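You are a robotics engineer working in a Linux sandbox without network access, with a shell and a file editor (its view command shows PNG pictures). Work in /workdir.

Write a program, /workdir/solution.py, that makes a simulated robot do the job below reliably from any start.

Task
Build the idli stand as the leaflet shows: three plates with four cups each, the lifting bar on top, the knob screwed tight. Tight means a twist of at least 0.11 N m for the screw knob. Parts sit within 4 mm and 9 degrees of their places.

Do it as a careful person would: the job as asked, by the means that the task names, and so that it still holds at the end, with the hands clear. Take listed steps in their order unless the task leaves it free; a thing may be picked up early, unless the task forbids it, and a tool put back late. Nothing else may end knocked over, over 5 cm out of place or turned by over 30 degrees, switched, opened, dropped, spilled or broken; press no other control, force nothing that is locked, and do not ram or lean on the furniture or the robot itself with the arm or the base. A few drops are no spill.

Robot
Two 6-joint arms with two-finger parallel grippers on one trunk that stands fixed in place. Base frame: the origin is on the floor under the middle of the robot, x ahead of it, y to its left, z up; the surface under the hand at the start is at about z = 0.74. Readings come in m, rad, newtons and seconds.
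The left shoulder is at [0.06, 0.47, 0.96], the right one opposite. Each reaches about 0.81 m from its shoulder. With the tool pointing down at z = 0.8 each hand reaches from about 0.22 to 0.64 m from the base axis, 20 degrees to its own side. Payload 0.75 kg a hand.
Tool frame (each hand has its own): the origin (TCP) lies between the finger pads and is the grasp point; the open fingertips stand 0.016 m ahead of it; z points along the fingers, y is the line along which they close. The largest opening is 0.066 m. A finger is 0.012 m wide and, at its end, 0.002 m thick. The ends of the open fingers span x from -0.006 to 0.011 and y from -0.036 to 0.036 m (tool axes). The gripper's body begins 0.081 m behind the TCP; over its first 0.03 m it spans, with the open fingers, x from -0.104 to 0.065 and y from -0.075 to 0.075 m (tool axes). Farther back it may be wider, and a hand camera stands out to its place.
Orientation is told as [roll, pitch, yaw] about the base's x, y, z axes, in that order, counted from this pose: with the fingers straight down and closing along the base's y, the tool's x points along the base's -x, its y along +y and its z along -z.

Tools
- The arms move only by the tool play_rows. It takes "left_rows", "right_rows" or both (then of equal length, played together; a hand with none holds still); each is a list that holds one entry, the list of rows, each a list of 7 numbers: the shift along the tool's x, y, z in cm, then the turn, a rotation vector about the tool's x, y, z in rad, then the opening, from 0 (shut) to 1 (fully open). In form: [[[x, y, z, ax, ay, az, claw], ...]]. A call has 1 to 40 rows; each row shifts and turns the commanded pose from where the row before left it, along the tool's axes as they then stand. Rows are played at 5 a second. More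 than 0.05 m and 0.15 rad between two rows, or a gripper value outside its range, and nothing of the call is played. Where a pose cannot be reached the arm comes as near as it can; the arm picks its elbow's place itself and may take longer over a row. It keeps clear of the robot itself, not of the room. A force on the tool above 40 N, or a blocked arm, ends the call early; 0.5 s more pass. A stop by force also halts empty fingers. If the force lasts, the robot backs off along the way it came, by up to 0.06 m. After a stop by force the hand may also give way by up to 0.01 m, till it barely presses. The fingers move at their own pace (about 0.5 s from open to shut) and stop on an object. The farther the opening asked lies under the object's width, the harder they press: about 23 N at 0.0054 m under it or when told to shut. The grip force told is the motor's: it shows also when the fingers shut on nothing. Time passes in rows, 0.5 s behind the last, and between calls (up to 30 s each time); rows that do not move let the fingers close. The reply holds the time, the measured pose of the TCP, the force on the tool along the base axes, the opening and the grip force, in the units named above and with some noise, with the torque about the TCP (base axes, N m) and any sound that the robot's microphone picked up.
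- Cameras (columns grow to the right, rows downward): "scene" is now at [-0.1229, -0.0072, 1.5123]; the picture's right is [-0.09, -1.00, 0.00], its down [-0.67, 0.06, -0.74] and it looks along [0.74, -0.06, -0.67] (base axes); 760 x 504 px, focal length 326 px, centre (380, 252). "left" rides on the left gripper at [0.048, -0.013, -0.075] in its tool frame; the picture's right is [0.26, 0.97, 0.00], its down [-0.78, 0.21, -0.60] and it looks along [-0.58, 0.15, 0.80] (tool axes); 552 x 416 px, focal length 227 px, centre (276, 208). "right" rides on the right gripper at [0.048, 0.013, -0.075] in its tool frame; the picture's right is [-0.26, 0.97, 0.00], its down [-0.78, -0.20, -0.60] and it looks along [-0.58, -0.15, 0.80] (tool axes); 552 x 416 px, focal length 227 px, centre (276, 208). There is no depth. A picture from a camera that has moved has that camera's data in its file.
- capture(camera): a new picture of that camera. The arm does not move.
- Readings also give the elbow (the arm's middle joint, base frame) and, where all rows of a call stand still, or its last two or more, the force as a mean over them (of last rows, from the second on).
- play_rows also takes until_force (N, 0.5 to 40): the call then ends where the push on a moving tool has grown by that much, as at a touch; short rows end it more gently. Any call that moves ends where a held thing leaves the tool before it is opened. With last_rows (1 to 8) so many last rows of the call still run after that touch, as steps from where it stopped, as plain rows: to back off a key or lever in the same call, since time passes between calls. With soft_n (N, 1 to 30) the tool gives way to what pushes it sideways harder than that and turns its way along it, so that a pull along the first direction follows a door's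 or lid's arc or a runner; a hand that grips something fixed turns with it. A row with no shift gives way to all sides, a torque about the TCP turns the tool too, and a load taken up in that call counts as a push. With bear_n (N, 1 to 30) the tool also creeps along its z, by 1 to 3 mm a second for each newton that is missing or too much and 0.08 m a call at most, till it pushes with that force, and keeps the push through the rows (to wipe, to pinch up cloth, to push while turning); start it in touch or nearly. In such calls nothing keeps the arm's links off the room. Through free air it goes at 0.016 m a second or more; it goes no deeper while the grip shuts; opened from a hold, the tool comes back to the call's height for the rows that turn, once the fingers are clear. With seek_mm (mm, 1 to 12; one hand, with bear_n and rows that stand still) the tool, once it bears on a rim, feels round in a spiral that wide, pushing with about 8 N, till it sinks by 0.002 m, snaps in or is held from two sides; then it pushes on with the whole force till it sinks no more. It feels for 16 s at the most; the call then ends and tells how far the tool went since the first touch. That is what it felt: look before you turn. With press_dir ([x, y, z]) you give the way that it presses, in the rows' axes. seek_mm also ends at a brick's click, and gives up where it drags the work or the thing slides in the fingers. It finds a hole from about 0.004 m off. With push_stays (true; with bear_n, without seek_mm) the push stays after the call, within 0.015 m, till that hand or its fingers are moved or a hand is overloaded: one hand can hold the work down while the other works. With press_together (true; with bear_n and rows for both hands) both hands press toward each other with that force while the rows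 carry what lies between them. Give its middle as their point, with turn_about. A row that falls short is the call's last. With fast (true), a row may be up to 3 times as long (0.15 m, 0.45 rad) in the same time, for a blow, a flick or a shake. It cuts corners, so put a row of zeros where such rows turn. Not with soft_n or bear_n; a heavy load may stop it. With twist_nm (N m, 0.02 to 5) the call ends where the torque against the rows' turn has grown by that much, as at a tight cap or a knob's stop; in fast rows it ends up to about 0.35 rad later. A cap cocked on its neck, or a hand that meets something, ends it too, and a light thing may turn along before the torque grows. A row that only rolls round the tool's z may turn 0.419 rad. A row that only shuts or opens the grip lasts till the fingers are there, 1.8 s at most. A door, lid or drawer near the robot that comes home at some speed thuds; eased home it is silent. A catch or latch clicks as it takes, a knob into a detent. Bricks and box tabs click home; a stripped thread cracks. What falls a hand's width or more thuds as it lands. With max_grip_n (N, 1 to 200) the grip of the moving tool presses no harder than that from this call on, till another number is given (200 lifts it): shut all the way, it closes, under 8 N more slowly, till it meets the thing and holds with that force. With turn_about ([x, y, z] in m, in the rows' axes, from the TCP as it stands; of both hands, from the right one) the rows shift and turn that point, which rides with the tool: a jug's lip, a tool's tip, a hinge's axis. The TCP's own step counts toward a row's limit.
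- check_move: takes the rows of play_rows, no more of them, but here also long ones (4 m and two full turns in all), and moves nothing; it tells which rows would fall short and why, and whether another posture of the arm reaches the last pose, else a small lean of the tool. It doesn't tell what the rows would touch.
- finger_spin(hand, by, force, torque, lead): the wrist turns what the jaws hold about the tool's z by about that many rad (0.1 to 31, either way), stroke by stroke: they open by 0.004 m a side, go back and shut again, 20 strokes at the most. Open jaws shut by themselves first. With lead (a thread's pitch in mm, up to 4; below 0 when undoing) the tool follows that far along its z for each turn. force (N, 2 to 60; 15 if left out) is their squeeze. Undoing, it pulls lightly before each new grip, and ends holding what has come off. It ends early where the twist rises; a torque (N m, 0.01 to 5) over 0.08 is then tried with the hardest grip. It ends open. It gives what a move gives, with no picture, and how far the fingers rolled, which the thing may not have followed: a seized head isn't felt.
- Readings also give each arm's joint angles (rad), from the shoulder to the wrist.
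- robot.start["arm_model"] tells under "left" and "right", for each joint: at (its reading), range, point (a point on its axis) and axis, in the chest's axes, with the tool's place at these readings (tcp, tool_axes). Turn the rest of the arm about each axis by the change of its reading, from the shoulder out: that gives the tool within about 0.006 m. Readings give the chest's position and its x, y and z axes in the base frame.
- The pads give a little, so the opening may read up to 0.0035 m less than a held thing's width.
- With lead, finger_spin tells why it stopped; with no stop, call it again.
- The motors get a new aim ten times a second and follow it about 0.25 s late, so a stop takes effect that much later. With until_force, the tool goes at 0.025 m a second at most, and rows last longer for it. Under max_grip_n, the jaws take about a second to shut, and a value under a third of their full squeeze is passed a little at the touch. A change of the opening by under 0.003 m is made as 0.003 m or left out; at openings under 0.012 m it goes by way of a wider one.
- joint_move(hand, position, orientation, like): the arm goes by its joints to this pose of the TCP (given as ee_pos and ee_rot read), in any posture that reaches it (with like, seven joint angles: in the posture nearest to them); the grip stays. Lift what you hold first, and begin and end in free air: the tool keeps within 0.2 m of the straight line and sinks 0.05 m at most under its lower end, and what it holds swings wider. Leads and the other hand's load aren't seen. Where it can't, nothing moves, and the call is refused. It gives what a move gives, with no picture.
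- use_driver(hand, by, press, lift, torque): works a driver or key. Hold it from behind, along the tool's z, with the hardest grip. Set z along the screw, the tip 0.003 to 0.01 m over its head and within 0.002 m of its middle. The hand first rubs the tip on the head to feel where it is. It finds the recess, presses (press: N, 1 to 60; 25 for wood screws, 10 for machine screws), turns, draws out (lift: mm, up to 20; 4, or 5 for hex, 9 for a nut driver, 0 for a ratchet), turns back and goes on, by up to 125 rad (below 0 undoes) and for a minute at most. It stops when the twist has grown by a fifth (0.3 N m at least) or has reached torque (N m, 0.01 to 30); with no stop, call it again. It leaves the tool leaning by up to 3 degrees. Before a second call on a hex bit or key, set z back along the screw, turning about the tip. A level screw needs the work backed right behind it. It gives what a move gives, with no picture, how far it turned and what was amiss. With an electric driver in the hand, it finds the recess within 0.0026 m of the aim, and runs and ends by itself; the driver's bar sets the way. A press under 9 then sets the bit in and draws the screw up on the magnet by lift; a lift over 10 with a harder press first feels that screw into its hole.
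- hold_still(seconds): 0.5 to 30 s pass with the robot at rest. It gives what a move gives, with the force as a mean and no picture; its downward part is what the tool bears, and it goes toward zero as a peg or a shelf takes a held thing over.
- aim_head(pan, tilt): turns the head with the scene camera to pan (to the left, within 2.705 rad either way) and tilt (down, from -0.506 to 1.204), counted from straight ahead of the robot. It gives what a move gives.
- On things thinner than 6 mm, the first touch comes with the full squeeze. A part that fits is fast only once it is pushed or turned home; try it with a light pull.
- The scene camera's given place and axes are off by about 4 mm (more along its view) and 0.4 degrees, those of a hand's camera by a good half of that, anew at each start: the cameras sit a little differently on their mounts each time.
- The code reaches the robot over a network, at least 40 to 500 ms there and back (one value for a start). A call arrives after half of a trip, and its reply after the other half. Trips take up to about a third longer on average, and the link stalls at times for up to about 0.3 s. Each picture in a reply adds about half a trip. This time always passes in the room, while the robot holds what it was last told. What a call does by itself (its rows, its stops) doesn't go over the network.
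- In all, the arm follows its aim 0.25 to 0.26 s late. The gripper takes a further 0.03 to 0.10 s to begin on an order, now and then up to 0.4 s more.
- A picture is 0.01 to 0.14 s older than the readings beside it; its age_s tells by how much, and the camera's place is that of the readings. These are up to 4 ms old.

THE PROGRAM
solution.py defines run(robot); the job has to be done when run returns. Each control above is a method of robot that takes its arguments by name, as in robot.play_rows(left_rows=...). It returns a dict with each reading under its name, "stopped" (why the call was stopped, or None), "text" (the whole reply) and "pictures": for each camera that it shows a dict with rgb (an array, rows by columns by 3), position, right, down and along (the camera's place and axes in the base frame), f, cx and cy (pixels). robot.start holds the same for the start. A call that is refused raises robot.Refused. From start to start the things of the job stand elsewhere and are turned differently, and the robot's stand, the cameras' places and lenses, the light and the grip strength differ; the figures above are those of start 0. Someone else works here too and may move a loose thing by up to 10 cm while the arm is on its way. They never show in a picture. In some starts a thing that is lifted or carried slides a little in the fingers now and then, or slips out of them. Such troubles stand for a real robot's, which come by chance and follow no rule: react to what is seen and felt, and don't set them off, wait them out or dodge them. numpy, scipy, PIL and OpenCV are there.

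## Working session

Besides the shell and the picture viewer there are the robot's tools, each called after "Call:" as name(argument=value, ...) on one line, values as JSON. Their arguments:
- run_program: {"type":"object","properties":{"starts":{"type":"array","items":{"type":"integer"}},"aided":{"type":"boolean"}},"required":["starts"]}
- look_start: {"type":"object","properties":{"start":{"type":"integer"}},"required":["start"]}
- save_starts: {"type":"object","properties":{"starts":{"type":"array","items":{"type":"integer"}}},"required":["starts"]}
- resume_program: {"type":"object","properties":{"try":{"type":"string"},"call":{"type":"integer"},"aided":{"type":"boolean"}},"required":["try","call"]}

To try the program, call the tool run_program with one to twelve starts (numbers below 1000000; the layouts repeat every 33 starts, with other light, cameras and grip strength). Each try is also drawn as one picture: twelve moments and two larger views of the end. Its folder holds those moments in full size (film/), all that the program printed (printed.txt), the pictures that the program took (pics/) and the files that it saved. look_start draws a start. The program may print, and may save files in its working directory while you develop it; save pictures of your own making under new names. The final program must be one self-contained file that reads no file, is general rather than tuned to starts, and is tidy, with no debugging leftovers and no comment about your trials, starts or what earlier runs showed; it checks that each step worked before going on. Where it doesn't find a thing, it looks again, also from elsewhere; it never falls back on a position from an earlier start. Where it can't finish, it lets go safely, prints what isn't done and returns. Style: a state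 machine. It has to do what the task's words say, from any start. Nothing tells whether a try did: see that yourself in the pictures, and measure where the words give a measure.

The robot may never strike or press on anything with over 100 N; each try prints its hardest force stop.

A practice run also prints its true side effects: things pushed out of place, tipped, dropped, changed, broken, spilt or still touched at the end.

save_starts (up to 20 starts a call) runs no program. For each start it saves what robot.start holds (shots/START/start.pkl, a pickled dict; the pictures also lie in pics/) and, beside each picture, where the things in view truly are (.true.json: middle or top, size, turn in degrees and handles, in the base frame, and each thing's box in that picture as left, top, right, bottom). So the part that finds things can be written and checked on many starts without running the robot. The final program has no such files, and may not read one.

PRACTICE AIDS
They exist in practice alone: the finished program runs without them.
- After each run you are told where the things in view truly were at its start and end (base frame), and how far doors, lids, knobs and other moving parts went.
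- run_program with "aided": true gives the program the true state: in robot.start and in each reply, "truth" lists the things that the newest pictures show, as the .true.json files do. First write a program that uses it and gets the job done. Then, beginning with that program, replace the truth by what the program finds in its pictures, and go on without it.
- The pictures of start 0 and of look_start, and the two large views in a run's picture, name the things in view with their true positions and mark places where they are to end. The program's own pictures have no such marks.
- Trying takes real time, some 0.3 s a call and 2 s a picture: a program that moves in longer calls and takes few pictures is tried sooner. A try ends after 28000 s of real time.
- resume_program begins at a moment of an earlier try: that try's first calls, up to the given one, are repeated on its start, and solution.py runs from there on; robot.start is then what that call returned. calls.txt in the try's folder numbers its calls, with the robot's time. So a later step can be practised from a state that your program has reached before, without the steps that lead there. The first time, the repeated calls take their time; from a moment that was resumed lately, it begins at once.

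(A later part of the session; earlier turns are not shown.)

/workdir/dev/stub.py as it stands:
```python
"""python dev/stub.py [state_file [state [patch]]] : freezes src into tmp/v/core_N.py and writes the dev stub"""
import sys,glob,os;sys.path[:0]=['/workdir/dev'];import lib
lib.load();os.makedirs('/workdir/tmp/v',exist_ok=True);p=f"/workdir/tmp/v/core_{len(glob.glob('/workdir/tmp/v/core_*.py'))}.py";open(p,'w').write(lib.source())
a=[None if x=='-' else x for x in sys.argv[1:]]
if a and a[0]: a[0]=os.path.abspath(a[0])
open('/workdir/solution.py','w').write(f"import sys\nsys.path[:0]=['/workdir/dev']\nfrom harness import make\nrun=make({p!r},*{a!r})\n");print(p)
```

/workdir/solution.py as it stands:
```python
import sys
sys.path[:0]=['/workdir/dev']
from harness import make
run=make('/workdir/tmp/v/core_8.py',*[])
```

```bash
cd /workdir; cat src/h_job.py
```

```text
# ---------------------------------------------------------------- the job

TABLE_AREA = {STAND: ((0.25, -0.2), (0.7, 0.15)), PLATE: ((0.22, -0.05), (0.78, 0.58)), BAR: ((0.22, -0.05), (0.72, 0.55)),
              KNOB: ((0.22, -0.05), (0.72, 0.55)), CUP: ((0.2, -0.58), (0.82, 0.06))}
OVERVIEWS = {'left': ((-0.03, 0, 0, 5), (0.1, -0.08, -35, 20), (0.1, 0.12, 40, 20), (-0.06, 0.05, 60, 5), (-0.14, -0.08, 20, 0)),
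             'right': ((0, 0, 0, 10), (-0.11, -0.1, -40, 0), (-0.1, 0.08, 30, 5), (0.17, 0.1, -10, 25), (0.14, -0.12, 35, 20))}
SIDEWAYS = ((30, 35), (-30, 35), (0, 45), (30, 50), (-30, 50), (0, 20))
MOST_STEPS, MOST_TROUBLES = 700, 25
STROKE, TIGHT = 2.6, 0.11


def from_side(swing):
    """Ways (turn and lean of the tool, degrees) to look at a thing from about this side."""
    return [(swing, 10 + abs(swing) / 5), (swing, 35), (swing + 30, 20), (swing - 30, 20),
            (swing / 2 + 25, 35), (swing / 2 - 25, 35), (swing / 2 + 25, 50), (swing / 2 - 25, 50)]


class Job:
    """The state machine.  Each state is a method that returns the next state, or None at the end."""

    def __init__(self, robot):
        self.robot, self.room = robot, Room()
        self.left, self.right = Arm(robot, 'left', self.room), Arm(robot, 'right', self.room)
        self.seats, self.stand = leaflet(self.room), self.room.stand
        self.arm, self.plan, self.head, self.lookouts = self.left, None, None, None
        self.view, self.gone = None, set()
        self.steps = self.troubles = self.tours = self.slides = self.strokes = 0
        self.tight, self.drags = False, [0.035]

    def run(self):
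        state = self.begin
        while state:
            self.steps += 1
            if self.steps > MOST_STEPS or self.troubles > MOST_TROUBLES:
                state = self.finish
            try:
                state = state()
            except (Trouble, self.robot.Refused) as trouble:
                print(f'{state.__name__}: {trouble}')
                self.troubles += 1
                state = None if state == self.finish else self.recover

    # ------------------------------------------------------------ looking

    def use(self, arm):
        """Makes room for this arm by parking the other."""
        if arm is not self.arm:
            self.arm.park()
        self.arm = arm
        return arm

    def scene(self):
        """Takes a picture with the head's camera."""
        picture = self.robot.capture(camera='scene')['pictures']['scene']
        self.head = self.head or Camera(self.room.estimate, picture_pose(picture), spread(5, 5, 7, 0.45, 0.45, 0.45))
        return View(picture, self.head)

    def look(self):
        """Takes a picture with the working arm and checks all parts in it; tells which were seen."""
        self.view, seen, self.gone = self.arm.picture(), set(), set()
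        handled = self.plan.part if self.plan else self.seats[-1].part
        distances = {part: np.linalg.norm(part.middle() - self.view.pose.p) for part in self.room.parts if part.known}
        for part in sorted(distances, key=lambda part: distances[part] / part.shape.radius):
            found = self.room.check(self.view, part, part is handled or not part.proven) if distances[part] < 0.4 else None
            if found:
                seen.add(part)
            elif found is False and part is not self.arm.held and distances[part] < 0.28:
                self.gone.add(part)
        built = set(self.room.built())
        if self.gone & built and not seen & built:
            self.stand.proven = False
        for part in sorted(self.gone - built, key=distances.get):
            part.known = False
            self.room.discover(self.view, part.shape, part.pose().p - 0.13, part.pose().p + 0.13, part.shape.tilts)
        return seen

    def look_at(self, arm, point, distance, ways=from_side(0)):
        """Looks at a point from the first free one of the ways (turn and lean, degrees); None if none is free."""
        for swing, lean in ways:
            R = tool_axes(bearing(point - arm.chain.shoulder) + swing * DEG, lean * DEG)
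            pose = arm.viewpoint(point, R, distance)
            q = arm.posture(pose, 0.04)
            if q is not None and arm.room_at(q, self.room.solids(), arm.gap) > 0.025 and self.use(arm).reach(pose):
                return self.look()
        return None

    def nearer_arm(self, point):
        return self.left if point[1] > self.stand.pose().p[1] else self.right

    def discover_around(self, point):
        """Looks in the last picture for any missing part near a point; a faint outline counts as a hint."""
        for shape in TABLE_AREA:
            self.room.discover(self.view, shape, np.maximum(point[:2] - 0.18, (0.2, -0.6)),
                               np.minimum(point[:2] + 0.18, (0.85, 0.6)), shape.tilts, FAINT)

    def overviews(self):
        for arm, mat in zip((self.left, self.right), self.room.mats):
            for dx, dy, swing, lean in OVERVIEWS[arm.side]:
                yield arm, np.r_[mat.mean(0) + [dx, dy], MAT], ((swing, lean), (swing / 2, lean + 12), (0, 0))

    # ------------------------------------------------------------ states: finding things

    def begin(self):
        """Takes both hands out of the scene camera's way."""
        self.robot.play_rows(left_rows=[[[1, 0, -3, 0, 0, 0, 1]] * 3])
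        for arm in (self.left, self.right):
            arm.jump(arm.chain.solve(arm.home))
        self.robot.aim_head(pan=0., tilt=0.85)
        return self.survey

    def survey(self):
        """Finds the mats and the parts, and calibrates both arms on them."""
        scene = self.scene()
        if not self.room.find_mats(scene):
            raise Trouble('the mats are not to be seen')
        for shape, (low, high) in TABLE_AREA.items():
            self.room.discover(scene, shape, low, high, (0,))
        for arm, point, ways in self.overviews():
            if self.look_at(arm, point, 0.27, ways) is not None:
                for shape, (low, high) in TABLE_AREA.items():
                    self.room.discover(self.view, shape, np.maximum(point[:2] - 0.22, low), np.minimum(point[:2] + 0.22, high), shape.tilts[:2])
        scene.pose = self.head.pose()
        self.room.find_mats(scene)
        return self.choose

    def examine(self):
        """Looks at a doubtful part from several sides till it is proven.  One that is missed twice is not there."""
        part = self.doubtful()[0]
        point, misses = part.middle(), 0
        arms = (self.right, self.left) * 2 if self.room.over_stand(point) else (self.nearer_arm(point),) * 4
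        for arm, swing in zip(arms, (0, 55, -55, 15)):
            seen = self.look_at(arm, point, 0.2, from_side(swing))
            if seen is not None and part not in seen:
                misses += 1
                if part.known and not self.room.over_stand(point):
                    part.known = False
                    self.room.discover(self.view, part.shape, point - 0.04, point + 0.04, part.shape.tilts, 1)
                    part.known = True
            if part.proven or not part.known or misses > 1 + part.joined:
                break
        if part.joined and part.credit > 0:
            part.proven = True
        elif part.joined:
            next(seat for seat in self.seats if seat.part is part).vacate()
        part.known = part.known and part.proven
        return self.choose

    def search(self):
        """Looks from one more place for the missing parts."""
        self.lookouts = self.lookouts or self.tour()
        if not next(self.lookouts, False):
            self.lookouts, self.tours = None, self.tours + 1
        return self.choose

    def find_stand(self):
        """Looks for the stand, which may have been moved, first from afar and then from near by."""
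        self.arm.park()
        self.room.find_stand(self.scene())
        for arm in (self.right, self.left):
            if self.look_at(arm, self.stand.middle() - 0.03 * UP, 0.28) is not None and self.room.find_stand(self.view):
                self.look()
                for part in self.room.built():
                    part.proven = True
                return self.choose
        self.stand.known = self.stand.joined
        raise Trouble('the stand is not to be seen')

    def tour(self):
        """Looks for the missing parts, one picture at a time: where they were last, from above, then all over."""
        for part in [part for part in self.room.parts if not part.known and part.last_place is not None]:
            point, seats = self.room.surface(part.last_place), [seat for seat in self.due() if seat.shape is part.shape]
            for arm, swing in product((self.right, self.left), (0, 45)) if self.room.over_stand(point, 0.12) else ():
                if not part.known and self.look_at(arm, self.room.deck(), 0.22, ((swing, 30), (-swing, 35), (swing, 45))) is not None:
                    self.room.discover_on_stand(self.view, part.shape, [seat.pose() for seat in seats])
                    self.discover_around(point)
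                yield True
            for swing in (0, 55, -55):
                if not part.known and self.look_at(self.nearer_arm(point), point, 0.25, from_side(swing)) is not None:
                    self.discover_around(point)
                yield True
        self.arm.park()
        scene = self.scene()
        for shape in TABLE_AREA:
            self.room.discover(scene, shape, (0.2, -0.58), (0.82, 0.58), shape.tilts)
        yield True
        side = -1 if self.room.missing(CUP) else 1
        for y, dx in product((0.25, 0.42, 0.08, -0.08, -0.25, -0.42), (0.03, 0.18, 0.33)):
            point = np.array([self.room.front + dx, side * y, MAT]) + 0.05 * toward(2.4 * self.tours) * (self.tours > 0)
            if self.look_at(self.nearer_arm(point), point, 0.27, from_side((0, 45, -45)[self.tours % 3])) is not None:
                self.discover_around(point)
            yield True

    # ------------------------------------------------------------ states: planning

    def due(self):
        """The empty seats of the first step that is not done."""
        empty = [seat for seat in self.seats if not seat.part]
        return [seat for seat in empty if seat.step == empty[0].step]

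    def doubtful(self):
        return [part for part in self.room.parts if part.known and not part.proven]

    def choose(self):
        """Decides on the next step."""
        if len(self.room.mats) < 2:
            return self.survey
        if self.stand.known and not self.stand.proven:
            return self.find_stand
        if self.doubtful():
            return self.examine
        for seat in self.due():
            for part in self.room.loose(seat.shape):
                if seat.suits(part):
                    seat.fill(part)
        due, parts = self.due(), self.room.parts
        lacking = not self.stand.known or bool(due) and not self.room.loose(due[0].shape)
        if not all(part.known for part in parts) and self.tours < 1 + 2 * lacking:
            return self.search
        self.lookouts, self.tours = None, 0 if all(part.known for part in parts) else self.tours
        if lacking:
            return self.finish
        if not due:
            return self.inspect if self.tight else self.tighten
        self.plan = None
        if self.slides < 4 and not self.stand_is_handy():
            self.plan = self.plan_slide()
        self.plan = self.plan or self.plan_part(max(due, key=lambda seat: np.linalg.norm(seat.pose().p - self.right.chain.shoulder)))
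        return self.fetch

    def stand_is_handy(self):
        """Tells whether the right hand can work all over the stand; one that is begun is moved only at need."""
        pose, leeway = self.stand.pose(), self.stand.joined
        away = (pose.p - self.right.chain.shoulder)[:2]
        square = abs(wrap(pose.yaw - bearing(away), np.pi / 2)) < 14 * DEG
        return 0.44 < np.linalg.norm(away) < 0.566 + 0.012 * leeway and (square or leeway)

    def plan_slide(self):
        for spot in work_spots(self.room, self.right.chain.shoulder)[:30:3]:
            plans = [plan for plan in (slide_plan(arm, self.stand, spot) for arm in (self.right, self.left)) if plan]
            if plans:
                return max(plans, key=lambda plan: plan.worth)
        return None

    def plan_part(self, seat):
        """Plans to bring a part to the seat, or else to lay it, or what is in its way, in a better place."""
        arms, grip = (self.right, self.left) if seat.shape is CUP else (self.left, self.right), GRIPS[seat.shape]
        parts = sorted(self.room.loose(seat.shape), key=lambda part: np.linalg.norm(part.pose().p - self.stand.pose().p))
        parts = [part for part in parts if self.room.over_stand(part.middle())] or parts
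        goals, plans = [seat.carrier().pose() @ goal for goal in seat.goals()], []
        for opening in (grip.wide, grip.close):
            for part in parts:
                plans += filter(None, [best_plan(arms[0], part, grip.holds, opening, goals, seat.rise, seat)])
                if plans and max(plan.worth for plan in plans) > 2.5:
                    break
            if plans:
                return max(plans, key=lambda plan: plan.worth)
        in_the_way = [other for shape in (KNOB, BAR, CUP, PLATE) for other in self.room.loose(shape)
                      if other not in parts and clearance(parts[0].middle()[None], other.solids())[0] < 0.07]
        for part in parts + in_the_way:
            plan = aside_plan(arms, part)
            if plan:
                return plan
        parts[0].proven = False
        raise Trouble(f'no way to bring a {seat.shape.name} to its place')

    # ------------------------------------------------------------ states: handling

    def fetch(self):
        """Goes to the part, looks at it again and closes the fingers on it."""
        plan, grip = self.plan, GRIPS[self.plan.part.shape]
        arm, part = self.use(plan.arm), plan.part
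        arm.opening, before, within = plan.opening, part.pose(), part.pose().inverse() @ plan.tool
        arm.travel(backed(plan.tool))
        if part not in self.look():
            part.proven = False
            raise Trouble(f'the {part.shape.name} is not where it was')
        if np.linalg.norm(part.pose().p - before.p) > 0.008 or part.pose().axis @ before.axis < np.cos(9 * DEG):
            raise Trouble(f'the {part.shape.name} has shifted')
        tool = part.pose() @ within
        arm.move([tool + (backed(tool).p - tool.p) * 0.4, tool], 0.008)
        arm.settle(tool, 2 * MM)
        arm.grip(0, max_grip_n=grip.force)
        if abs(arm.gap - grip.width) > 0.005:
            part.proven = False
            raise Trouble(f'the fingers have closed to {arm.gap / MM:.0f} mm on the {part.shape.name}')
        if part is self.stand:
            return self.slide
        pose = tool @ plan.hold.inverse()
        arm.take(part, pose + -arm.pose().inner(pose.outer(grip.point))[1] * arm.pose().R[:, 1])
        arm.move([arm.pose() + lift_of(part.shape) * UP])
        return self.carry

    def slide(self):
        """Draws the stand over the table to its work spot."""
        arm, plan = self.arm, self.plan
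        self.slides += 1
        tool = plan.goals[0] + 0.003 * UP
        arm.move([tool], 0.008, free=False)
        arm.move([tool + (tool.p - arm.pose().p) * [0.7, 0.7, 0]], 0.004, pressing=True)
        pose = arm.pose() @ plan.hold.inverse()
        self.stand.reset(Pose([*pose.p[:2], TABLE], rz(pose.yaw)), spread(4, 4, 0.1, 0.03, 0.03, 4))
        arm.grip(GRIPS[STAND].narrow)
        arm.move([backed(arm.pose())])
        self.stand.proven = self.stand in self.look()
        for arm in (self.right, self.left):
            for swing in (35, -35):
                self.look_at(arm, self.stand.middle() + 0.02 * UP, 0.18, ((swing, 45), (swing, 35)))
        return self.choose

    def look_at_held(self):
        """Measures how the part lies in the fingers, and all else in the picture; tells which parts were seen."""
        arm = self.arm
        for amount in (1, 4):
            arm.held.loosen(arm.play_in_fingers(amount))
            seen = self.look() if arm.holds() else ()
            if arm.held in seen or arm.holds() and self.plan.tries > 1:
                return seen
        raise Trouble(f'the {arm.held.shape.name} is not held as it was')

    def carry(self):
        """Brings the held part over its goal."""
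        arm, plan, seat = self.arm, self.plan, self.plan.seat
        self.look_at_held()
        goals = [seat.carrier().pose() @ goal for goal in seat.goals()] if seat else plan.goals
        rise = seat.rise if seat else lift_of(plan.part.shape)
        options = rated(arm, plan.part, [arm.tool_for(goal) for goal in goals], plan.release, rise, -2 * MM)
        best = [k for _, _, k in sorted(options, key=lambda item: swing(arm.wrist.q, item[1]) - item[0])[:3]]
        chosen = best[arm.travel(*[arm.tool_for(goals[k] + rise * UP) for k in best])]
        plan.goal = seat.goals()[chosen] if seat else goals[chosen]
        seen = self.look_at_held()
        if not seat:
            return self.set_down
        if not any(part in seen for part in self.room.built()):
            before = self.stand.pose()
            if not self.room.find_stand(self.scene().without_arms()) or np.linalg.norm(self.stand.pose().p - before.p) > 0.006:
                self.stand.proven = False
                raise Trouble('the stand is not where it was')
        return self.thread if seat.shape in (PLATE, BAR) else self.lower

    def goal(self, height=0., twist=0):
        """The tool's pose that holds the part at a height over its goal, twisted by some degrees."""
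        frame = self.plan.seat.carrier().pose() if self.plan.seat else Pose()
        return self.arm.tool_for(frame @ self.plan.goal @ Pose(R=rz(twist * DEG)) + height * UP)

    def height(self):
        """How high the held part is over its goal."""
        return self.arm.pose().p[2] - self.goal().p[2]

    def thread(self):
        """Feels a square bore over the post's tip and then over its shoulder."""
        arm, level = self.arm, self.plan.seat.local.p[2]
        tip, shoulder = TIP - level, SHOULDER - level
        for shift in [np.zeros(3)] + [0.003 * toward(k * 2.4) * (1 + k / 8) for k in range(8)]:
            arm.move([self.goal(tip + 0.005) + shift], 0.004)
            arm.settle(self.goal(tip + 0.004) + shift, 0.9 * MM)
            arm.move([self.goal(tip - 0.012) + shift], 0.004, free=False)
            if self.height() < tip - 0.005:
                break
            arm.move([self.goal(tip + 0.01)], 0.006, free=False)
            self.look_at_held()
        else:
            raise Trouble('the bore does not find the post')
        for twist in (0, 6, -6, -12, 12, 18, -18):
            arm.move([self.goal(shoulder - 0.012, twist)], 0.004, pressing=True)
            if self.height() < shoulder - 0.004:
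                return self.square_up if self.plan.seat is self.seats[0] else self.lower
        raise Trouble('the bore does not pass the shoulder of the post')

    def square_up(self):
        """Twists the first plate through the play of its bore both ways, which sets the post square to it."""
        self.arm.move([self.goal(0.015)], 0.007, free=False)
        twists = [self.goal(0.015, twist) for twist in (9.5, -9.5, 0)]
        if self.arm.trace(twists):
            self.arm.move(twists, 0.004, free=False)
        return self.lower

    def lower(self):
        """Lowers the part onto its seat and lets go of it."""
        arm, seat = self.arm, self.plan.seat
        if seat.shape in (CUP, KNOB):
            arm.move([self.goal(0.023 if seat.shape is CUP else 0.012)], 0.008)
            arm.settle(self.goal(0.022 if seat.shape is CUP else 0.011), 1.8 * MM if seat.shape is CUP else 0.8 * MM)
        arm.move([self.goal(-0.001)], 0.007, free=False)
        for depth in (0.005, 0.01):
            if self.height() > 0.003 and seat.shape is not KNOB:
                arm.move([self.goal(-depth)], 0.004, pressing=True)
        if self.height() > 0.008:
            raise Trouble(f'the {seat.shape.name} sticks {self.height() / MM:.0f} mm over its seat')
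        self.let_go()
        return self.verify

    def set_down(self):
        """Puts the part on the table, to take it anew."""
        self.arm.move([self.goal(0.001)], 0.007, free=False)
        self.let_go()
        self.plan.part.proven = False
        self.look()
        return self.choose

    def let_go(self):
        self.arm.grip(self.plan.release)
        self.arm.drop()
        self.arm.move([backed(self.arm.pose())], 0.008)

    def verify(self):
        """Checks that the part sits right; one that does not is loose again."""
        seat, part = self.plan.seat, self.plan.part
        self.stand.loosen(spread(0.5, 0.5, 0, 0, 0, 0.5) if seat.shape is CUP else spread(2, 2, 0, 0, 0, 2))
        part.reset(seat.carrier().pose() @ self.plan.goal, SNUG + spread(0, 0, 3 * (seat.shape is KNOB), 0, 0, 0), seat.carrier())
        seen = part in self.look() or part in (self.look_at(self.arm, part.middle(), 0.17, SIDEWAYS) or ())
        if not (seen and seat.suits(part)):
            part.reset(part.pose(), LOOSE)
            part.known = seen
            raise Trouble(f'the {part.shape.name} does not sit right')
        if seat is self.seats[0]:
            pose = part.pose()
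            self.stand.local = Pose(self.stand.local.p, rz(pose.yaw - self.plan.goal.yaw))
            part.local = self.stand.pose().inverse() @ pose
        seat.fill(part)
        for other in self.seats:
            if seat.under and other.under is seat.under and other.part in self.gone:
                other.part.proven = False
        return self.choose

    # ------------------------------------------------------------ states: screwing

    def over_knob(self, heading=None):
        """The upright pose of the tool on the post's axis that has the knob between the pads."""
        heading = bearing(-self.arm.pose().R[:, 0]) if heading is None else heading
        return Pose(self.stand.pose().p + (self.room.knob.local.p[2] + 0.028) * UP, tool_axes(heading, 0))

    def look_at_knob(self):
        self.stand.loosen(spread(1.5, 1.5, 0, 0, 0, 4))
        self.room.knob.loosen(spread(0, 0, 0.7, 0, 0, 0))
        self.room.bar.loosen(spread(0, 0, 0, 0, 0, 2))
        if not {self.room.knob, self.room.bar} & self.look():
            self.stand.proven = False
            raise Trouble('the knob is not to be seen on the post')

    def tighten(self):
        """Brings the right hand upright round the knob, and measures where the axis of its roll is."""
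        arm = self.use(self.right)
        arm.opening, heading = 0.05, bearing(self.stand.pose().p - arm.chain.shoulder)
        self.plan = None
        arm.travel(self.over_knob(heading) + (0.025 * UP - 0.04 * toward(heading)))
        self.look_at_knob()
        arm.move([self.over_knob(heading) + 0.003 * UP], 0.006)
        arm.settle(self.over_knob(heading), 1.5 * MM)
        for angle in (0, 1.6, -2.8):
            arm.roll(angle, 0.4)
            self.look_at_knob()
        return self.stroke

    def stroke(self):
        """Turns the knob by most of a turn, with a light grip and a light push, or till it resists."""
        arm, self.strokes = self.arm, self.strokes + 1
        if self.strokes > 25:
            return self.finish
        arm.roll(-STROKE - arm.wrist.q[5], 0.4)
        self.look_at_knob()
        arm.settle(self.over_knob(), 1 * MM)
        arm.grip(0, max_grip_n=12)
        if abs(arm.gap - GRIPS[KNOB].width) > 0.005:
            self.seats[-1].vacate()
            raise Trouble('the knob is not between the fingers')
        arm.move([arm.pose() + -0.003 * UP], 0.004, free=False)
        if arm.roll(2 * STROKE - 0.2, 0.13, twist_nm=0.12):
            return self.pull_tight
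        self.drags.append(arm.torque[2])
        arm.grip(0.046)
        return self.stroke

    def pull_tight(self):
        """Turns on in small steps with the full grip, till the twist is well over what is asked."""
        arm, twists = self.arm, []
        arm.grip(0, max_grip_n=40)
        while len(twists) < 25 and not self.tight:
            arm.roll(0.01, 0.1)
            twists.append(arm.torque[2] - np.median(self.drags))
            self.tight = np.median([0, *twists[-3:]]) > 1.6 * TIGHT
        self.tight = self.tight or np.median(twists[-9:]) > 1.25 * TIGHT
        arm.grip(0.056)
        away = 0.025 * UP + 0.015 * unit((arm.chain.shoulder - arm.pose().p) * [1, 1, 0])
        arm.roll(-arm.wrist.q[5], 0.4)
        arm.move([arm.pose() + away], 0.006, free=False)
        return self.choose

    def inspect(self):
        """Looks at the finished stand; a knob that has jammed short of the bar is not tight."""
        self.stand.loosen(spread(3, 3, 0, 0, 0, 8))
        self.room.knob.loosen(spread(0, 0, 2, 0, 0, 0))
        self.look_at(self.right, self.room.knob.middle(), 0.17, SIDEWAYS)
        self.tight = self.room.knob.local.p[2] < 0.1915
        return self.finish if self.tight else self.tighten

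    # ------------------------------------------------------------ states: endings

    def recover(self):
        """Gets the arm clear after a step has failed.  A part still held gets one more try, or is put aside."""
        arm, plan, part = self.arm, self.plan, self.arm.held
        self.lookouts = None
        if plan:
            plan.part.failed_grips.append(plan.tool)
        if not arm.holds():
            if part:
                arm.drop()
                part.known = False
            arm.grip(max(arm.opening, 0.056))
            arm.withdraw()
            self.plan = None
            return self.choose
        plan.tries += 1
        if plan.tries > 3:
            return self.lay_down
        if plan.seat and plan.goal and self.height() < plan.seat.rise:
            arm.move([arm.pose() + (plan.seat.rise - self.height()) * UP], 0.007, free=False)
        elif not arm.in_step:
            arm.withdraw()
        plan.goal = None
        if plan.tries > 1 or not self.stand.proven:
            spots = free_spots(self.room, part, arm.chain.shoulder, 0.42)[:12:3]
            plan.seat, plan.goals = None, laid(part, spots, [np.eye(3)])
        return self.carry

    def lay_down(self):
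        """Lays the held part on whatever is under it."""
        part = self.arm.held
        self.arm.sink()
        self.let_go()
        part.proven = False
        return self.choose

    def finish(self):
        """Lets go, takes the hands away and tells what is not done."""
        undone = sorted({(seat.step, seat.shape.name) for seat in self.seats if not seat.part})
        undone = [f'step {step} ({name})' for step, name in undone] + ['screwing the knob tight'] * (not self.tight)
        print('Not done: ' + ', '.join(undone) if undone else 'The stand is built and the knob is tight.')
        if self.arm.holds():
            self.arm.sink()
        if self.arm.opening == 0:
            self.arm.held = None
            self.arm.grip(0.06)
            self.arm.withdraw()
        self.arm.park()
        return None


def run(robot):
    Job(robot).run()
```

```bash
cd /workdir; python dev/stub.py; cat solution.py; cat src/e_room.py
```

```text
/workdir/tmp/v/core_9.py
import sys
sys.path[:0]=['/workdir/dev']
from harness import make
run=make('/workdir/tmp/v/core_9.py',*[])

FLAT = spread(10, 10, 0.1, 0.03, 0.03, 25)
LOOSE = spread(8, 8, 4, 10, 10, 12)
SNUG = spread(0.7, 0.7, 0.4, 1.2, 1.2, 3)
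FAINT, CLEAR, PLAIN = 0.75, 1.12, 1.3       # qualities of a fit, as shares of the shape's own measure


class Room:
    """The mats and the parts, as far as they have been seen."""

    def __init__(self):
        self.estimate, self.mats, self.front, self.back = Estimate(), [], 0.2, 0.9
        shapes = [STAND] + [PLATE] * 3 + [BAR, KNOB] + [CUP] * 12
        self.parts = [Part(self.estimate, shape) for shape in shapes]
        self.stand, self.bar, self.knob = self.parts[0], self.parts[4], self.parts[5]

    def loose(self, shape):
        return [part for part in self.parts if part.shape is shape and part.known and not part.carrier]

    def missing(self, shape):
        return [part for part in self.parts if part.shape is shape and not part.known]

    def built(self):
        """The stand and what is on it."""
        return [part for part in self.parts if part.known and part.rides_on(self.stand)]

    def solids(self, *without):
        kept = [part.solids() for part in self.parts if part.known and part not in without]
        return np.concatenate([np.zeros((0, 8)), *kept])

    def find_mats(self, view):
        """Finds the green and the blue mat; each is kept as its least and greatest x and y."""
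        xs, ys = np.arange(0.15, 0.9, 0.002), np.arange(-0.65, 0.65, 0.002)
        grid = np.stack(np.meshgrid(xs, ys, [MAT], indexing='ij'), -1)[:, :, 0]
        plan = sample(view.image, view.project(grid))
        red, green, blue = np.moveaxis(plan / np.median(plan[plan.min(2) > 130], axis=0), 2, 0)
        self.mats = []
        for mask in ((green > 1.2 * red) & (green > 1.12 * blue), (blue > 1.5 * red) & (blue > 1.15 * green)):
            mask = cv2.morphologyEx(np.uint8(mask & (green > 0.15)), cv2.MORPH_OPEN, np.ones((2, 2)))
            count, labels = cv2.connectedComponents(cv2.dilate(mask, np.ones((15, 15))))
            sizes = np.bincount(labels[mask > 0], minlength=count)
            if sizes.max() > 2000:
                i, j = np.nonzero((labels == sizes.argmax()) & (mask > 0))
                self.mats.append(np.percentile(np.c_[xs[i], ys[j]], [0.1, 99.9], axis=0))
        if len(self.mats) == 2:
            self.front, self.back = min(low[0] for low, _ in self.mats), max(high[0] for _, high in self.mats)
        return len(self.mats) == 2

    def inside_mat(self, point):
        """How far a point lies inside a mat's edge, below zero outside."""
        return max(min(*(point[:2] - low), *(high - point[:2])) for low, high in self.mats)

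    def gap_middle(self):
        return (self.mats[0][0, 1] + self.mats[1][1, 1]) / 2

    def surface(self, point):
        return np.r_[point[:2], MAT if self.inside_mat(point) > 0 else TABLE]

    def deck(self):
        """The middle of the top plate's upper face, or of that of the stand's foot."""
        return max((part.pose().p for part in self.built() if part.shape in (STAND, PLATE)), key=lambda p: p[2]) + 0.003 * UP

    def over_stand(self, point, radius=0.085):
        return self.stand.known and np.linalg.norm((point - self.stand.pose().p)[:2]) < radius

    def rests(self, shape, pose):
        """Tells whether a part at this pose would lie on the table, a mat or the stand."""
        if shape is not STAND and self.over_stand(pose.p):
            return shape.lowest(pose) > self.deck()[2] - 0.022
        inside = self.inside_mat(pose.p)
        low, high = MAT if inside > shape.radius else TABLE, MAT if inside > -shape.radius else TABLE
        return low - 0.006 < shape.lowest(pose) < high + 0.006

    def is_vacant(self, shape, pose, solids):
        """Tells whether a part could be at this pose without being in the leaflet or in another part."""
        points = pose.outer([0.15 * shape.height * UP, 0.5 * shape.height * UP])
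        in_leaflet = pose.p[0] > self.back + 0.04 and abs(pose.p[1] - self.gap_middle()) < 0.16
        return not in_leaflet and (not len(solids) or clearance(points, solids).min() > 0.007)

    def accept(self, part, fit, view):
        """Takes in a good fit.  A single part that isn't where it was thought to be starts anew where it is seen."""
        if part.known and part.take_in(fit, view, 35):
            return self.note(part, fit, view)
        if part.joined:
            if fit.quality < PLAIN * part.shape.sure or np.linalg.norm(part.middle() - view.pose.p) > 0.22:
                return False
            self.stand.loosen(spread(3, 3, 0, 0, 0, 4))
            return part.take_in(fit, view, 25) and self.note(part, fit, view)
        seen = view.camera.pose() @ view.pose.inverse() @ fit.pose
        if part is self.stand:
            seen = Pose([*seen.p[:2], TABLE], rz(seen.yaw))
        elif part.known and not part.carrier and self.rests(part.shape, part.pose()) and not self.rests(part.shape, seen):
            return False
        part.reset(part.nearest_twin(seen) if part.known else seen, FLAT if part is self.stand else LOOSE, part.carrier)
        part.known, part.proven = True, part.known and part.proven
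        part.take_in(fit, view, 35)
        return self.note(part, fit, view)

    def note(self, part, fit, view):
        """Counts a sighting toward the part's proof, unless it is that of another part."""
        view.pose = view.camera.pose()
        if not part.carrier and self.has_double(part.shape, part.pose(), part):
            part.known = False
            return False
        if not part.proven and view.camera.carrier and fit.share > 0.45 and np.linalg.norm(part.pose().p - view.pose.p) < 0.3:
            part.credit += (fit.quality / part.shape.sure - 0.65) / (PLAIN - 0.65)
            if part.proven and not part.carrier:
                self.ground(part)
        if part.proven:
            part.last_place = part.middle()
        return True

    def has_double(self, shape, pose, but=None):
        """Tells whether another part of this shape is at about this pose."""
        middle = pose.outer(shape.height / 2 * UP)
        return any(np.linalg.norm(part.middle() - middle) < 0.028
                   for part in self.parts if part.known and part.shape is shape and part is not but)

    def ground(self, part):
        """Uses that a part which is seen to stand flat on a mat or the table does so exactly."""
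        pose = part.pose()
        miss = Pose(self.surface(pose.p), rz(pose.yaw)) - pose
        if abs(self.inside_mat(pose.p)) > 0.025 and abs(miss[2]) < 0.004 and pose.tilt < 4 * DEG:
            sigmas = np.array([0.3 * MM, 0.3 * DEG, 0.3 * DEG])
            self.estimate.correct(part.slopes(pose.p)[2:5] / sigmas[:, None], miss[2:5] / sigmas, 16)

    def check(self, view, part, expected):
        """Looks for a known part where it should be.  Tells True if it is seen, False if it is clearly not there.

        For a part that is being handled or examined, a faint outline in the right place will do.
        """
        shape, solids = part.shape, self.solids(part)
        share = view.visible(shape, part.pose(), solids)[4]
        if share < 0.25:
            return None
        fit = view.locate(shape, part.pose(), 2 * part.doubt(view.camera) + spread(1, 1, 1, 1, 1, 1), solids)
        if fit.quality > shape.sure and fit.share > 0.2 and self.accept(part, fit, view):
            return True
        in_place = expected and fit.share > 0.2 and np.linalg.norm(fit.pose.p - part.pose().p) < 0.005
        if in_place and fit.quality > FAINT * shape.sure and part.take_in(fit, view, 20):
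            return self.note(part, fit, view)
        return False if fit.quality < 0.55 * shape.sure * min(share / 0.6, 1) else None

    def find_stand(self, view):
        """Looks for the stand, with all that is on it, round about its last place; tells whether it was found."""
        stack, last, solids = Stack(self.built()), self.stand.pose(), self.solids(*self.built())
        poses = [Pose(last.p + [x, y, 0], rz(last.yaw + turned * DEG))
                 for x, y in product((0, -0.08, 0.08), repeat=2) for turned in range(-40, 41, 10)]
        fits = [view.refine(stack, pose, FLAT, solids) for pose in [last, *view.scan(stack, poses, 0.04, 8)]]
        best = max(fits, key=lambda fit: fit.evidence)
        shift, turned = np.linalg.norm(best.pose.p - last.p), abs(wrap(best.pose.yaw - last.yaw))
        if best.quality < 0.35 or best.share < (0.2 if shift < 0.006 else 0.4):
            return False
        if shift > 0.006 or self.stand.joined and turned > 6 * DEG:
            self.stand.reset(Pose([*best.pose.p[:2], TABLE], rz(best.pose.yaw)), FLAT / 9)
        return True

    def unexplained(self, view):
        seen = [view.visible(part.shape, part.pose(), self.solids(part)) for part in self.parts if part.known and part.proven]
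        return view.unexplained([edges[1:3] for edges in seen])

    def admit(self, shape, fit, view):
        """Takes a fit as the first sighting of the missing part that was last nearest to it."""
        part = min(self.missing(shape), key=lambda part: np.linalg.norm(part.pose().p - fit.pose.p))
        part.carrier = None
        self.accept(part, fit, view)

    def discover(self, view, shape, low, high, tilts, least=CLEAR):
        """Looks for the parts of a shape whose places are not known, between two corners of the table."""
        if not self.missing(shape):
            return
        centres = [np.array([x, y, TABLE]) for x in np.arange(max(low[0], self.front - 0.06) + 0.04, high[0] + 0.04, 0.08)
                   for y in np.arange(low[1] + 0.04, high[1] + 0.04, 0.08)]
        places = [centre if shape is STAND else self.surface(centre) for centre in centres
                  if not view.camera.carrier or np.linalg.norm(centre - view.pose.p) < 0.31 + shape.radius]
        rest, count = self.unexplained(view), 2 * len(self.missing(shape)) + 4
        fits = [fit for tilt in tilts for fit in self.candidates(rest, shape, places, tilt, count)]
        for fit in sorted(fits, key=lambda fit: 0.25 * (fit.pose.tilt > 0.6) - fit.evidence):
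            good = fit.quality > least * shape.sure and fit.share > 0.45 and self.rests(shape, fit.pose)
            if good and self.missing(shape) and rest.has_tone(shape, fit.pose) and self.is_vacant(shape, fit.pose, self.solids()):
                self.admit(shape, fit, view)

    def discover_on_stand(self, view, shape, seats):
        """Looks for a missing part that has fallen into one of the seats (poses), or lies astray on the stand."""
        solids, deck, rest = self.solids(), self.deck(), self.unexplained(view)
        poses = [shape.resting(deck + rise * UP, R) for rise in (-0.01, 0, 0.012) for tilt in (25, *shape.tilts) for R in shape.attitudes(tilt)]
        fits = [(rest.locate(shape, seat, SNUG, solids), 1.3) for seat in seats]
        fits += [(rest.locate(shape, seat + 0.008 * UP, LOOSE, solids), 1) for seat in seats]
        fits += [(rest.refine(shape, pose, LOOSE / 4, solids), 1) for pose in rest.scan(shape, poses, 0.07, 20)]
        for fit, _ in sorted(fits, key=lambda item: -item[0].evidence * item[1]):
            good = fit.quality > 0.9 * shape.sure and fit.share > 0.4 and self.rests(shape, fit.pose)
            if good and not self.has_double(shape, fit.pose) and rest.has_tone(shape, fit.pose):
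                return self.admit(shape, fit, view)

    def candidates(self, view, shape, places, tilt, count):
        """Fits of a shape that lies at a tilt (degrees) near one of the places."""
        solids, middles = self.solids(), np.zeros((0, 3))
        for pose in view.scan(shape, [shape.resting(place, R) for place in places for R in shape.attitudes(tilt)], 0.04, 30 * count):
            pose = pose if shape is STAND else self.settled(shape, pose, view)
            middle = pose.outer(shape.height / 2 * UP)
            twins = np.sum(np.linalg.norm(middles - middle, axis=1) < 0.02)
            if len(middles) < count and twins < 3 and view.has_tone(shape, pose) and self.is_vacant(shape, pose, solids):
                middles = np.r_[middles, [middle]]
                if shape is STAND:
                    yield view.refine(shape, pose, FLAT, solids)
                elif view.camera.carrier and abs(self.inside_mat(pose.p)) < shape.radius and not twins:
                    yield view.locate(shape, pose, spread(4, 4, 3, 12, 12, 6), solids)
                else:
                    yield view.refine(shape, pose, LOOSE / 4, solids)

    def settled(self, shape, pose, view):
        """The pose moved along the line of sight till the part lies on the surface that is under it."""
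        ray = pose.p - view.pose.p
        return pose + ray / ray[2] * (self.surface(pose.p)[2] - shape.lowest(pose))
```

```bash
cd /workdir; cat src/g_plan.py src/d_estimate.py
```

```text
# ---------------------------------------------------------------- choosing grips and places

class Grip:
    """How a kind of part is held.

    Its axis, at a height, comes to a point between the pads (tool axes, all in mm).  The tool's headings, leans
    and rolls count from the part's own axes.  Odd holds serve only to bring a part to a better place.
    """

    def __init__(self, height, pad, width, wide, narrow, force, headings, leans, odd=()):
        self.width, self.wide, self.narrow, self.force = width * MM, wide * MM, narrow * MM, force
        self.point, self.pad, self.close = height * MM * UP, np.array(pad) * MM, self.width + 0.01
        self.holds = [(self.hold(heading, lean), 0.12 * rank) for heading in headings for rank, lean in enumerate(leans)]
        self.odd_holds = [(self.hold(0, lean, roll), 1 + abs(roll) / 6) for lean, roll in odd]

    def hold(self, heading, lean, roll=0):
        """The tool's pose in the part's axes."""
        R = turn([roll * DEG, 0, 0]) @ tool_axes(heading * DEG, lean * DEG)
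        return Pose(self.point - R @ self.pad, R)


OVER = [(sign * lean, 0) for lean in range(65, 180, 15) for sign in (1, -1)]
ROLLED = [(lean, sign * roll) for roll in range(6, 40, 6) for sign in (1, -1) for lean in (20, 35, 0, -20)]
GRIPS = {STAND: Grip(65, (3, 0, 2), 10, 56, 56, 30, (0,), (57, 62)),
         PLATE: Grip(38, (3, 0, 7), 22, 56, 46, 30, range(0, 90, 10), (55, 50)),
         CUP: Grip(26.5, (3, 0, 12.5), 49, 66, 59, 18, (0,), (40, 32, 48, 24, 55, 15, -30, -20, -40, 5, -8, -48), OVER),
         BAR: Grip(8.5, (3, 0, 12.5), 23.4, 50, 40, 20, (0, -8, 8), (35, 25, 45, 15, 52, 0, -20, -35), ROLLED),
         KNOB: Grip(17, (0, 0, 10), 32, 58, 48, 18, (0,), (30, 20, 40, 10, 50, 0, -15, -30, -45), OVER)}
SEAT_LIMITS = {PLATE: (3.5, 3.5, 4, 20), CUP: (3.5, 2.8, 7, 1), BAR: (3.5, 4, 12, 20), KNOB: (7, 11, 28, 1)}
TIP, SHOULDER = 202 * MM, 183 * MM
NO_WAY = -np.inf


def twins(shape, pose):
    """The poses in which a part looks the same as in this one."""
    return [Pose(pose.p, pose.R @ rz(angle)) for angle in np.arange(0, 6.2, shape.period or 15 * DEG)]


def backed(tool):
    """The pose from which the fingers come to a grip, and to which they leave it."""
    return tool + (0.018 * UP - 0.05 * tool.axis)


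def strain(q):
    """How awkward a posture is: near the straight arm, near the straight wrist, or much twisted."""
    return 2.5 * max(0.8 - q[2], 0) + 3 * max(0.55 - q[4], 0) + 0.12 * (q[3] ** 2 + 0.5 * q[5] ** 2)


def merit(arm, tool, gap, rise, solids, least):
    """How well the open fingers get to and from this pose, and how well they rise from it."""
    raised = [tool + height * UP for height in np.linspace(0.007, rise, 2 + int(rise / 0.05))]
    postures = []
    for pose in (tool, *raised, tool + (backed(tool).p - tool.p) / 2, backed(tool)):
        postures.append(arm.posture(pose, 0.04))
        if postures[-1] is None or np.abs(postures[-1] - postures[0]).max() > 1.3:
            return NO_WAY
    rooms = []
    for q in postures:
        rooms.append(arm.room_at(q, solids, gap))
        if rooms[-1] < least:
            return NO_WAY
    return min(*rooms[1:], 9 * MM) / (4 * MM) - max(map(strain, postures))


class Seat:
    """A place on the stand, or in the plate of another seat, and the part that sits there."""

    def __init__(self, room, shape, step, place, under=None):
        self.room, self.shape, self.step, self.under, self.part = room, shape, step, under, None
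        self.local = Pose(MM * np.array(place))
        self.rise = 0.045 if under else TIP + 0.012 - self.local.p[2]

    def carrier(self):
        return self.under.part if self.under else self.room.stand

    def pose(self):
        return self.carrier().pose() @ self.local

    def goals(self):
        """The poses, in the carrier's axes, in which a part sits right."""
        return twins(STAND if self.shape is BAR else self.shape, self.local)

    def miss(self, part):
        """How far (m) aside, how far in height, and by what tilt a part is from sitting here."""
        pose = self.pose().inverse() @ part.pose()
        return np.linalg.norm(pose.p[:2]), pose.p[2], pose.tilt

    def suits(self, part):
        askew = abs(wrap(part.pose().yaw - self.pose().yaw, np.pi / 2)) if self.shape.period else 0
        return (np.abs([*self.miss(part), askew]) < SEAT_LIMITS[self.shape] * np.array([MM, MM, DEG, DEG])).all()

    def fill(self, part):
        """Notes that the part sits here.  One on the post is known to be in line with it."""
        self.part, part.joined, self.room.stand.joined = part, True, True
        if self.under:
            part.reset(self.pose(), SNUG, self.carrier())
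        else:
            place = self.pose().p if self.shape is not KNOB else np.r_[self.pose().p[:2], part.pose().p[2]]
            part.reset(Pose(place, rz(part.pose().yaw)), spread(0.3, 0.3, 0.6, 0.3, 0.3, 1), self.room.stand)

    def vacate(self):
        """Notes that the part does not sit here after all, and has to be looked for."""
        self.part.reset(self.part.pose(), LOOSE)
        self.part.known = self.part.joined = False
        self.part = None


def leaflet(room):
    """The seats in the leaflet's order."""
    seats = []
    for tier in range(3):
        plate = Seat(room, PLATE, 2 + 2 * tier, (0, 0, 26 + 50 * tier))
        seats += [plate] + [Seat(room, CUP, 3 + 2 * tier, hole - 14.5 * UP, plate) for hole in HOLES]
    return seats + [Seat(room, BAR, 8, (0, 0, 176)), Seat(room, KNOB, 9, (0, 0, 194))]


@dataclass(eq=False)
class Plan:
    """Which arm takes which part with which hold and opening, and where to: onto a seat or to one of the goals."""

    arm: Arm
    part: Part
    hold: Pose
    tool: Pose
    opening: float
    goals: list
    seat: Seat
    worth: float
    goal: Pose = None
    tries: int = 0

    @property
    def release(self):
        """The opening with which the part is let go."""
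        return min(self.opening, GRIPS[self.part.shape].narrow)


def lift_of(shape):
    return 0.07 if shape is PLATE else 0.055


def rated(arm, part, tools, gap, rise, least=1 * MM):
    """Worth, posture and number of those of the tool's poses that will do."""
    solids = arm.room.solids(part)
    worths = [merit(arm, tool, gap, rise, solids, least) for tool in tools]
    return [(worth, arm.posture(tools[k]), k) for k, worth in enumerate(worths) if worth > NO_WAY]


def swing(a, b):
    """The cost of going from one posture to another with a part in the hand."""
    return 0.25 * np.abs(a - b)[3:].sum()


def shunned(part, tool):
    """The cost of a grip that is like those which have failed on this part."""
    return sum(2 * np.exp(-(np.linalg.norm((tool - failed)[3:]) / 0.4) ** 2) for failed in part.failed_grips)


def best_plan(arm, part, holds, opening, goals, rise, seat=None):
    """The best plan that brings a part to one of the goals, or None."""
    best, grip = None, GRIPS[part.shape]
    for hold, cost in sorted(holds, key=lambda item: item[1]):
        if best and best.worth > 3.6 - cost:
            break
        tools = [twin @ hold for twin in twins(part.shape, part.pose())]
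        picks = rated(arm, part, tools, opening, lift_of(part.shape))
        places = rated(arm, part, [goal @ hold for goal in goals], min(opening, grip.narrow), rise) if picks else []
        for (first, a, k), (second, b, _) in product(picks, places):
            worth = first + second - cost - swing(a, b) - shunned(part, tools[k])
            if not best or worth > best.worth:
                best = Plan(arm, part, hold, tools[k], opening, goals, seat, worth)
    return best


def slide_plan(arm, stand, spot):
    """The best plan that draws the stand straight to a spot, its post's flats between the pads, or None."""
    best, grip, solids = None, GRIPS[STAND], arm.room.solids(stand)
    for (hold, cost), askew in product(grip.holds, (0, 12, -12, 22, -22)):
        tools = [twin @ Pose(R=rz(askew * DEG)) @ hold for twin in twins(STAND, stand.pose())]
        ends = [twin @ Pose(R=rz(turned * DEG)) @ hold for twin in twins(STAND, spot) for turned in (0, 7, -7)]
        for (first, a, k), (second, b, end) in product(rated(arm, stand, tools, grip.wide, 0.008),
                                                       rated(arm, stand, ends, grip.narrow, 0.008)):
            worth = first + second - cost - swing(a, b) - abs(askew) / 12 - 0.4 * (end % 3 > 0)
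            legs = (not best or worth > best.worth) and arm.trace([ends[end]], a)
            if legs and min(arm.room_at(q, solids, grip.width) for q in legs[0]) > 0.006:
                best = Plan(arm, stand, hold, tools[k], grip.wide, [ends[end]], None, worth)
    return best


def work_spots(room, shoulder):
    """Poses for the stand between the mats, best first, from which the arm at shoulder reaches all over it."""
    def room_on(way):
        return np.minimum(clearance(way + 0.01 * UP, solids) - 0.075, [-room.inside_mat(p) - 0.07 for p in way])

    start, solids, spots = room.stand.pose().p, room.solids(*room.built()), []
    for x, y in product(np.arange(max(room.front + 0.02, 0.3), 0.5, 0.01), np.arange(-0.2, 0.1, 0.005)):
        spot = np.array([x, y, TABLE])
        reach = np.linalg.norm((spot - shoulder)[:2])
        if 0.45 < reach < 0.56:
            rooms = room_on(np.linspace(start, spot, 8))
            if rooms[-1] > 0.004 and rooms.min() > min(rooms[0] - 0.001, 0.002):
                worth = (min(rooms[-1], 0.03) + min(rooms.min(), 0.01) + 0.4 * min(x - room.front, 0.06) + 0.3 * min(x, 0.35)
                         - 1.2 * max(reach - 0.535, 0.48 - reach, 0))
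                spots.append((worth, Pose(spot, rz(bearing(spot - shoulder)))))
    return [pose for _, pose in sorted(spots, key=lambda item: -item[0])]


def free_spots(room, part, shoulder, reach):
    """Flat places clear of all other things, nearest to a distance from a shoulder first."""
    solids, radius = room.solids(part), part.shape.radius
    spots = [room.surface(np.array([x, y])) for x in np.arange(room.front + radius, 0.62, 0.03) for y in np.arange(-0.42, 0.42, 0.03)]
    spots = [spot for spot in spots if abs(room.inside_mat(spot)) > radius + 0.005
             and clearance(spot[None] + 0.02 * UP, solids)[0] > radius + 0.03
             and np.linalg.norm(spot - room.stand.pose().p) > radius + 0.13]
    return sorted(spots, key=lambda spot: abs(np.linalg.norm((spot - shoulder)[:2]) - reach) + 0.2 * np.linalg.norm(spot - part.pose().p))


def laid(part, spots, attitudes):
    """Poses in which a part rests at one of the spots in one of the attitudes, turned any way."""
    return [part.shape.resting(spot, rz(k * np.pi / 6) @ R) for spot in spots for R in attitudes for k in range(12)]


def aside_plan(arms, part):
    """A plan that lays a part down well within the first arm's reach, upright if that can be done, or None."""
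    grip, spots = GRIPS[part.shape], free_spots(arms[0].room, part, arms[0].chain.shoulder, 0.42)[:12:4]
    tipped = [ry(sign * tilt * DEG) for tilt in part.shape.tilts[1:2] for sign in (1, -1)]
    for attitudes in ([np.eye(3)], [np.eye(3), *(tipped or [part.pose().R])]):
        for arm, opening, spot in product(arms, (grip.wide, grip.close), spots):
            plan = best_plan(arm, part, grip.holds + grip.odd_holds, opening, laid(part, [spot], attitudes), lift_of(part.shape))
            if plan:
                return plan
    return None

# ---------------------------------------------------------------- what is known about the room and the arms

def spread(*sigmas):
    """Covariance of a pose from the standard deviations of x, y, z (mm) and of the turns about them (degrees)."""
    return np.diag((np.array(sigmas) * np.repeat([MM, DEG], 3)) ** 2)


class Estimate:
    """One Kalman filter over the arms' errors, the cameras' mounts and the parts' poses."""

    def __init__(self):
        self.covariance, self.members = np.zeros((0, 0)), []

    def enrol(self, member, doubt):
        member.span = slice(len(self.covariance), len(self.covariance) + len(doubt))
        self.covariance = np.pad(self.covariance, (0, len(doubt)))
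        self.members.append(member)
        self.fade(member.span, 0, doubt)

    def fade(self, span, keep, added):
        self.covariance[span] *= keep
        self.covariance[:, span] *= keep
        self.covariance[span, span] += added

    def blank(self):
        return np.zeros((6, len(self.covariance)))

    def correct(self, rows, values, limit):
        """Takes in rows @ change = values (unit noise), unless that is more surprising than limit."""
        cross = self.covariance @ rows.T
        inverse = np.linalg.inv(rows @ cross + np.eye(len(values)))
        if values @ inverse @ values > limit:
            return False
        change = cross @ inverse @ values
        self.covariance -= cross @ inverse @ cross.T
        self.covariance = (self.covariance + self.covariance.T) / 2
        for member in self.members:
            member.adjust(change[member.span])
        return True


class Wrist:
    """Where an arm's tool truly is, given its joint readings.

    The unknowns are the joints' zero errors, their bending under load, a shift of the whole arm, and a small
    rest that changes with the posture.
    """

    REST = spread(0.45, 0.45, 0.45, 0.15, 0.15, 0.15)

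    def __init__(self, estimate, chain, q):
        self.estimate, self.chain, self.q, self.seen_at, self.load = estimate, chain, q, q, 0.
        self.errors = np.zeros(19)
        sigmas = np.r_[DEG * np.array([0.6, 0.5, 0.5, 2, 2, 4]), 0.001, 0.0015, 0.004, 0.004, [2.5 * MM] * 3]
        estimate.enrol(self, np.diag(np.r_[sigmas ** 2, np.diag(self.REST)]))

    def adjust(self, change):
        self.errors += change

    def slack(self, q):
        return self.errors[:6] + np.r_[0, self.errors[6:10], 0] * self.chain.torques(q, self.load)

    def pose(self, q=None):
        q = self.q if q is None else q
        return (self.chain.pose(q + self.slack(q)) + self.errors[10:13]).moved(self.errors[13:])

    def reading(self, pose):
        """The joint readings at which the tool truly has this pose, or None."""
        q = self.chain.solve(pose.moved(-self.errors[13:]) + -self.errors[10:13])
        return None if q is None else q - self.slack(q - self.errors[:6])

    def slopes(self, point):
        jacobian, matrix = self.chain.jacobian(self.q + self.slack(self.q)), self.estimate.blank()
        bending = (jacobian * self.chain.torques(self.q, self.load))[:, 1:5]
        matrix[:, self.span] = carried(self.pose().p, point) @ np.c_[jacobian, bending, np.eye(6, 3), np.eye(6)]
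        return matrix

    def age(self):
        """Lets the posture's own error fade by how far the arm has moved since its last picture."""
        keep = np.exp(-0.05 - np.linalg.norm(self.q - self.seen_at) / 0.6)
        self.errors[13:] *= keep
        self.estimate.fade(slice(self.span.stop - 6, self.span.stop), keep, (1 - keep ** 2) * self.REST)
        self.seen_at = self.q


class Body:
    """Something with an estimated pose, at rest in the room or riding on a carrier (a wrist or another body)."""

    def __init__(self, estimate, local, doubt, carrier=None):
        self.estimate, self.local, self.carrier = estimate, local, carrier
        estimate.enrol(self, doubt)

    def adjust(self, change):
        self.local = self.local.moved(change)

    def frame(self):
        return self.carrier.pose() if self.carrier else Pose()

    def pose(self):
        return self.frame() @ self.local

    def slopes(self, point):
        matrix = self.carrier.slopes(point) if self.carrier else self.estimate.blank()
        matrix[:, self.span] = carried(self.pose().p, point) @ both(self.frame().R)
        return matrix

    def reset(self, pose, doubt, carrier=None):
        """Forgets all about the body but that it is near this pose."""
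        self.carrier = carrier
        self.local = self.frame().inverse() @ pose
        self.estimate.fade(self.span, 0, both(self.frame().R.T) @ doubt @ both(self.frame().R))

    def loosen(self, doubt):
        self.estimate.fade(self.span, 1, both(self.frame().R.T) @ doubt @ both(self.frame().R))


class Camera(Body):
    gap = None

    def blinds(self):
        """Convex pieces that stand in the camera's way."""
        return [self.frame().outer(piece) for piece in fingers(self.gap)] if self.carrier else []


class Part(Body):
    """A part is known once it has been sighted, proven when its sightings add up, joined when it is built in."""

    def __init__(self, estimate, shape):
        super().__init__(estimate, Pose(), np.eye(6))
        self.shape, self.known, self.joined, self.credit = shape, False, False, 0.
        self.last_place, self.failed_grips = None, []

    @property
    def proven(self):
        return self.credit >= 1

    @proven.setter
    def proven(self, sure):
        self.credit = float(sure)

    def middle(self):
        return self.pose().outer(self.shape.height / 2 * UP)

    def solids(self):
        return cylinders(self.pose(), self.shape.solids)

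    def rides_on(self, other):
        return self is other or isinstance(self.carrier, Part) and self.carrier.rides_on(other)

    def relative_slopes(self, camera):
        point = self.pose().p
        return self.slopes(point) - camera.slopes(point)

    def doubt(self, camera):
        """Covariance of the pose as this camera would see it."""
        slopes = self.relative_slopes(camera)
        return slopes @ self.estimate.covariance @ slopes.T

    def take_in(self, fit, view, limit):
        """Uses a fit to improve all estimates; refuses one that contradicts them."""
        pose = self.pose()
        found = self.nearest_twin(view.camera.pose() @ view.pose.inverse() @ fit.pose)
        u, strengths, v = np.linalg.svd(fit.rows, full_matrices=False)
        rows = strengths[:, None] * v
        (shift, tilt, spin), ray = self.shape.slop, self.middle() - view.pose.p
        depth = np.r_[ray * np.linalg.norm(ray) * 0.25 / (view.focal * self.shape.radius), 0, 0, 0]
        slop = spread(shift, shift, shift, tilt, tilt, spin) + np.outer(depth, depth)
        soften = np.linalg.inv(np.linalg.cholesky(np.eye(6) + rows @ slop @ rows.T))
        values = u.T @ fit.values + rows @ (found - pose)
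        return self.estimate.correct(soften @ rows @ self.relative_slopes(view.camera), soften @ values, limit)

    def nearest_twin(self, pose):
        """Of the poses in which the part looks the same as in this one, the nearest to its own."""
        M = pose.R.T @ self.pose().R
        angle, period = np.arctan2(M[1, 0] - M[0, 1], M[0, 0] + M[1, 1]), self.shape.period
        return Pose(pose.p, pose.R @ rz(np.round(angle / period) * period if period else angle))
```

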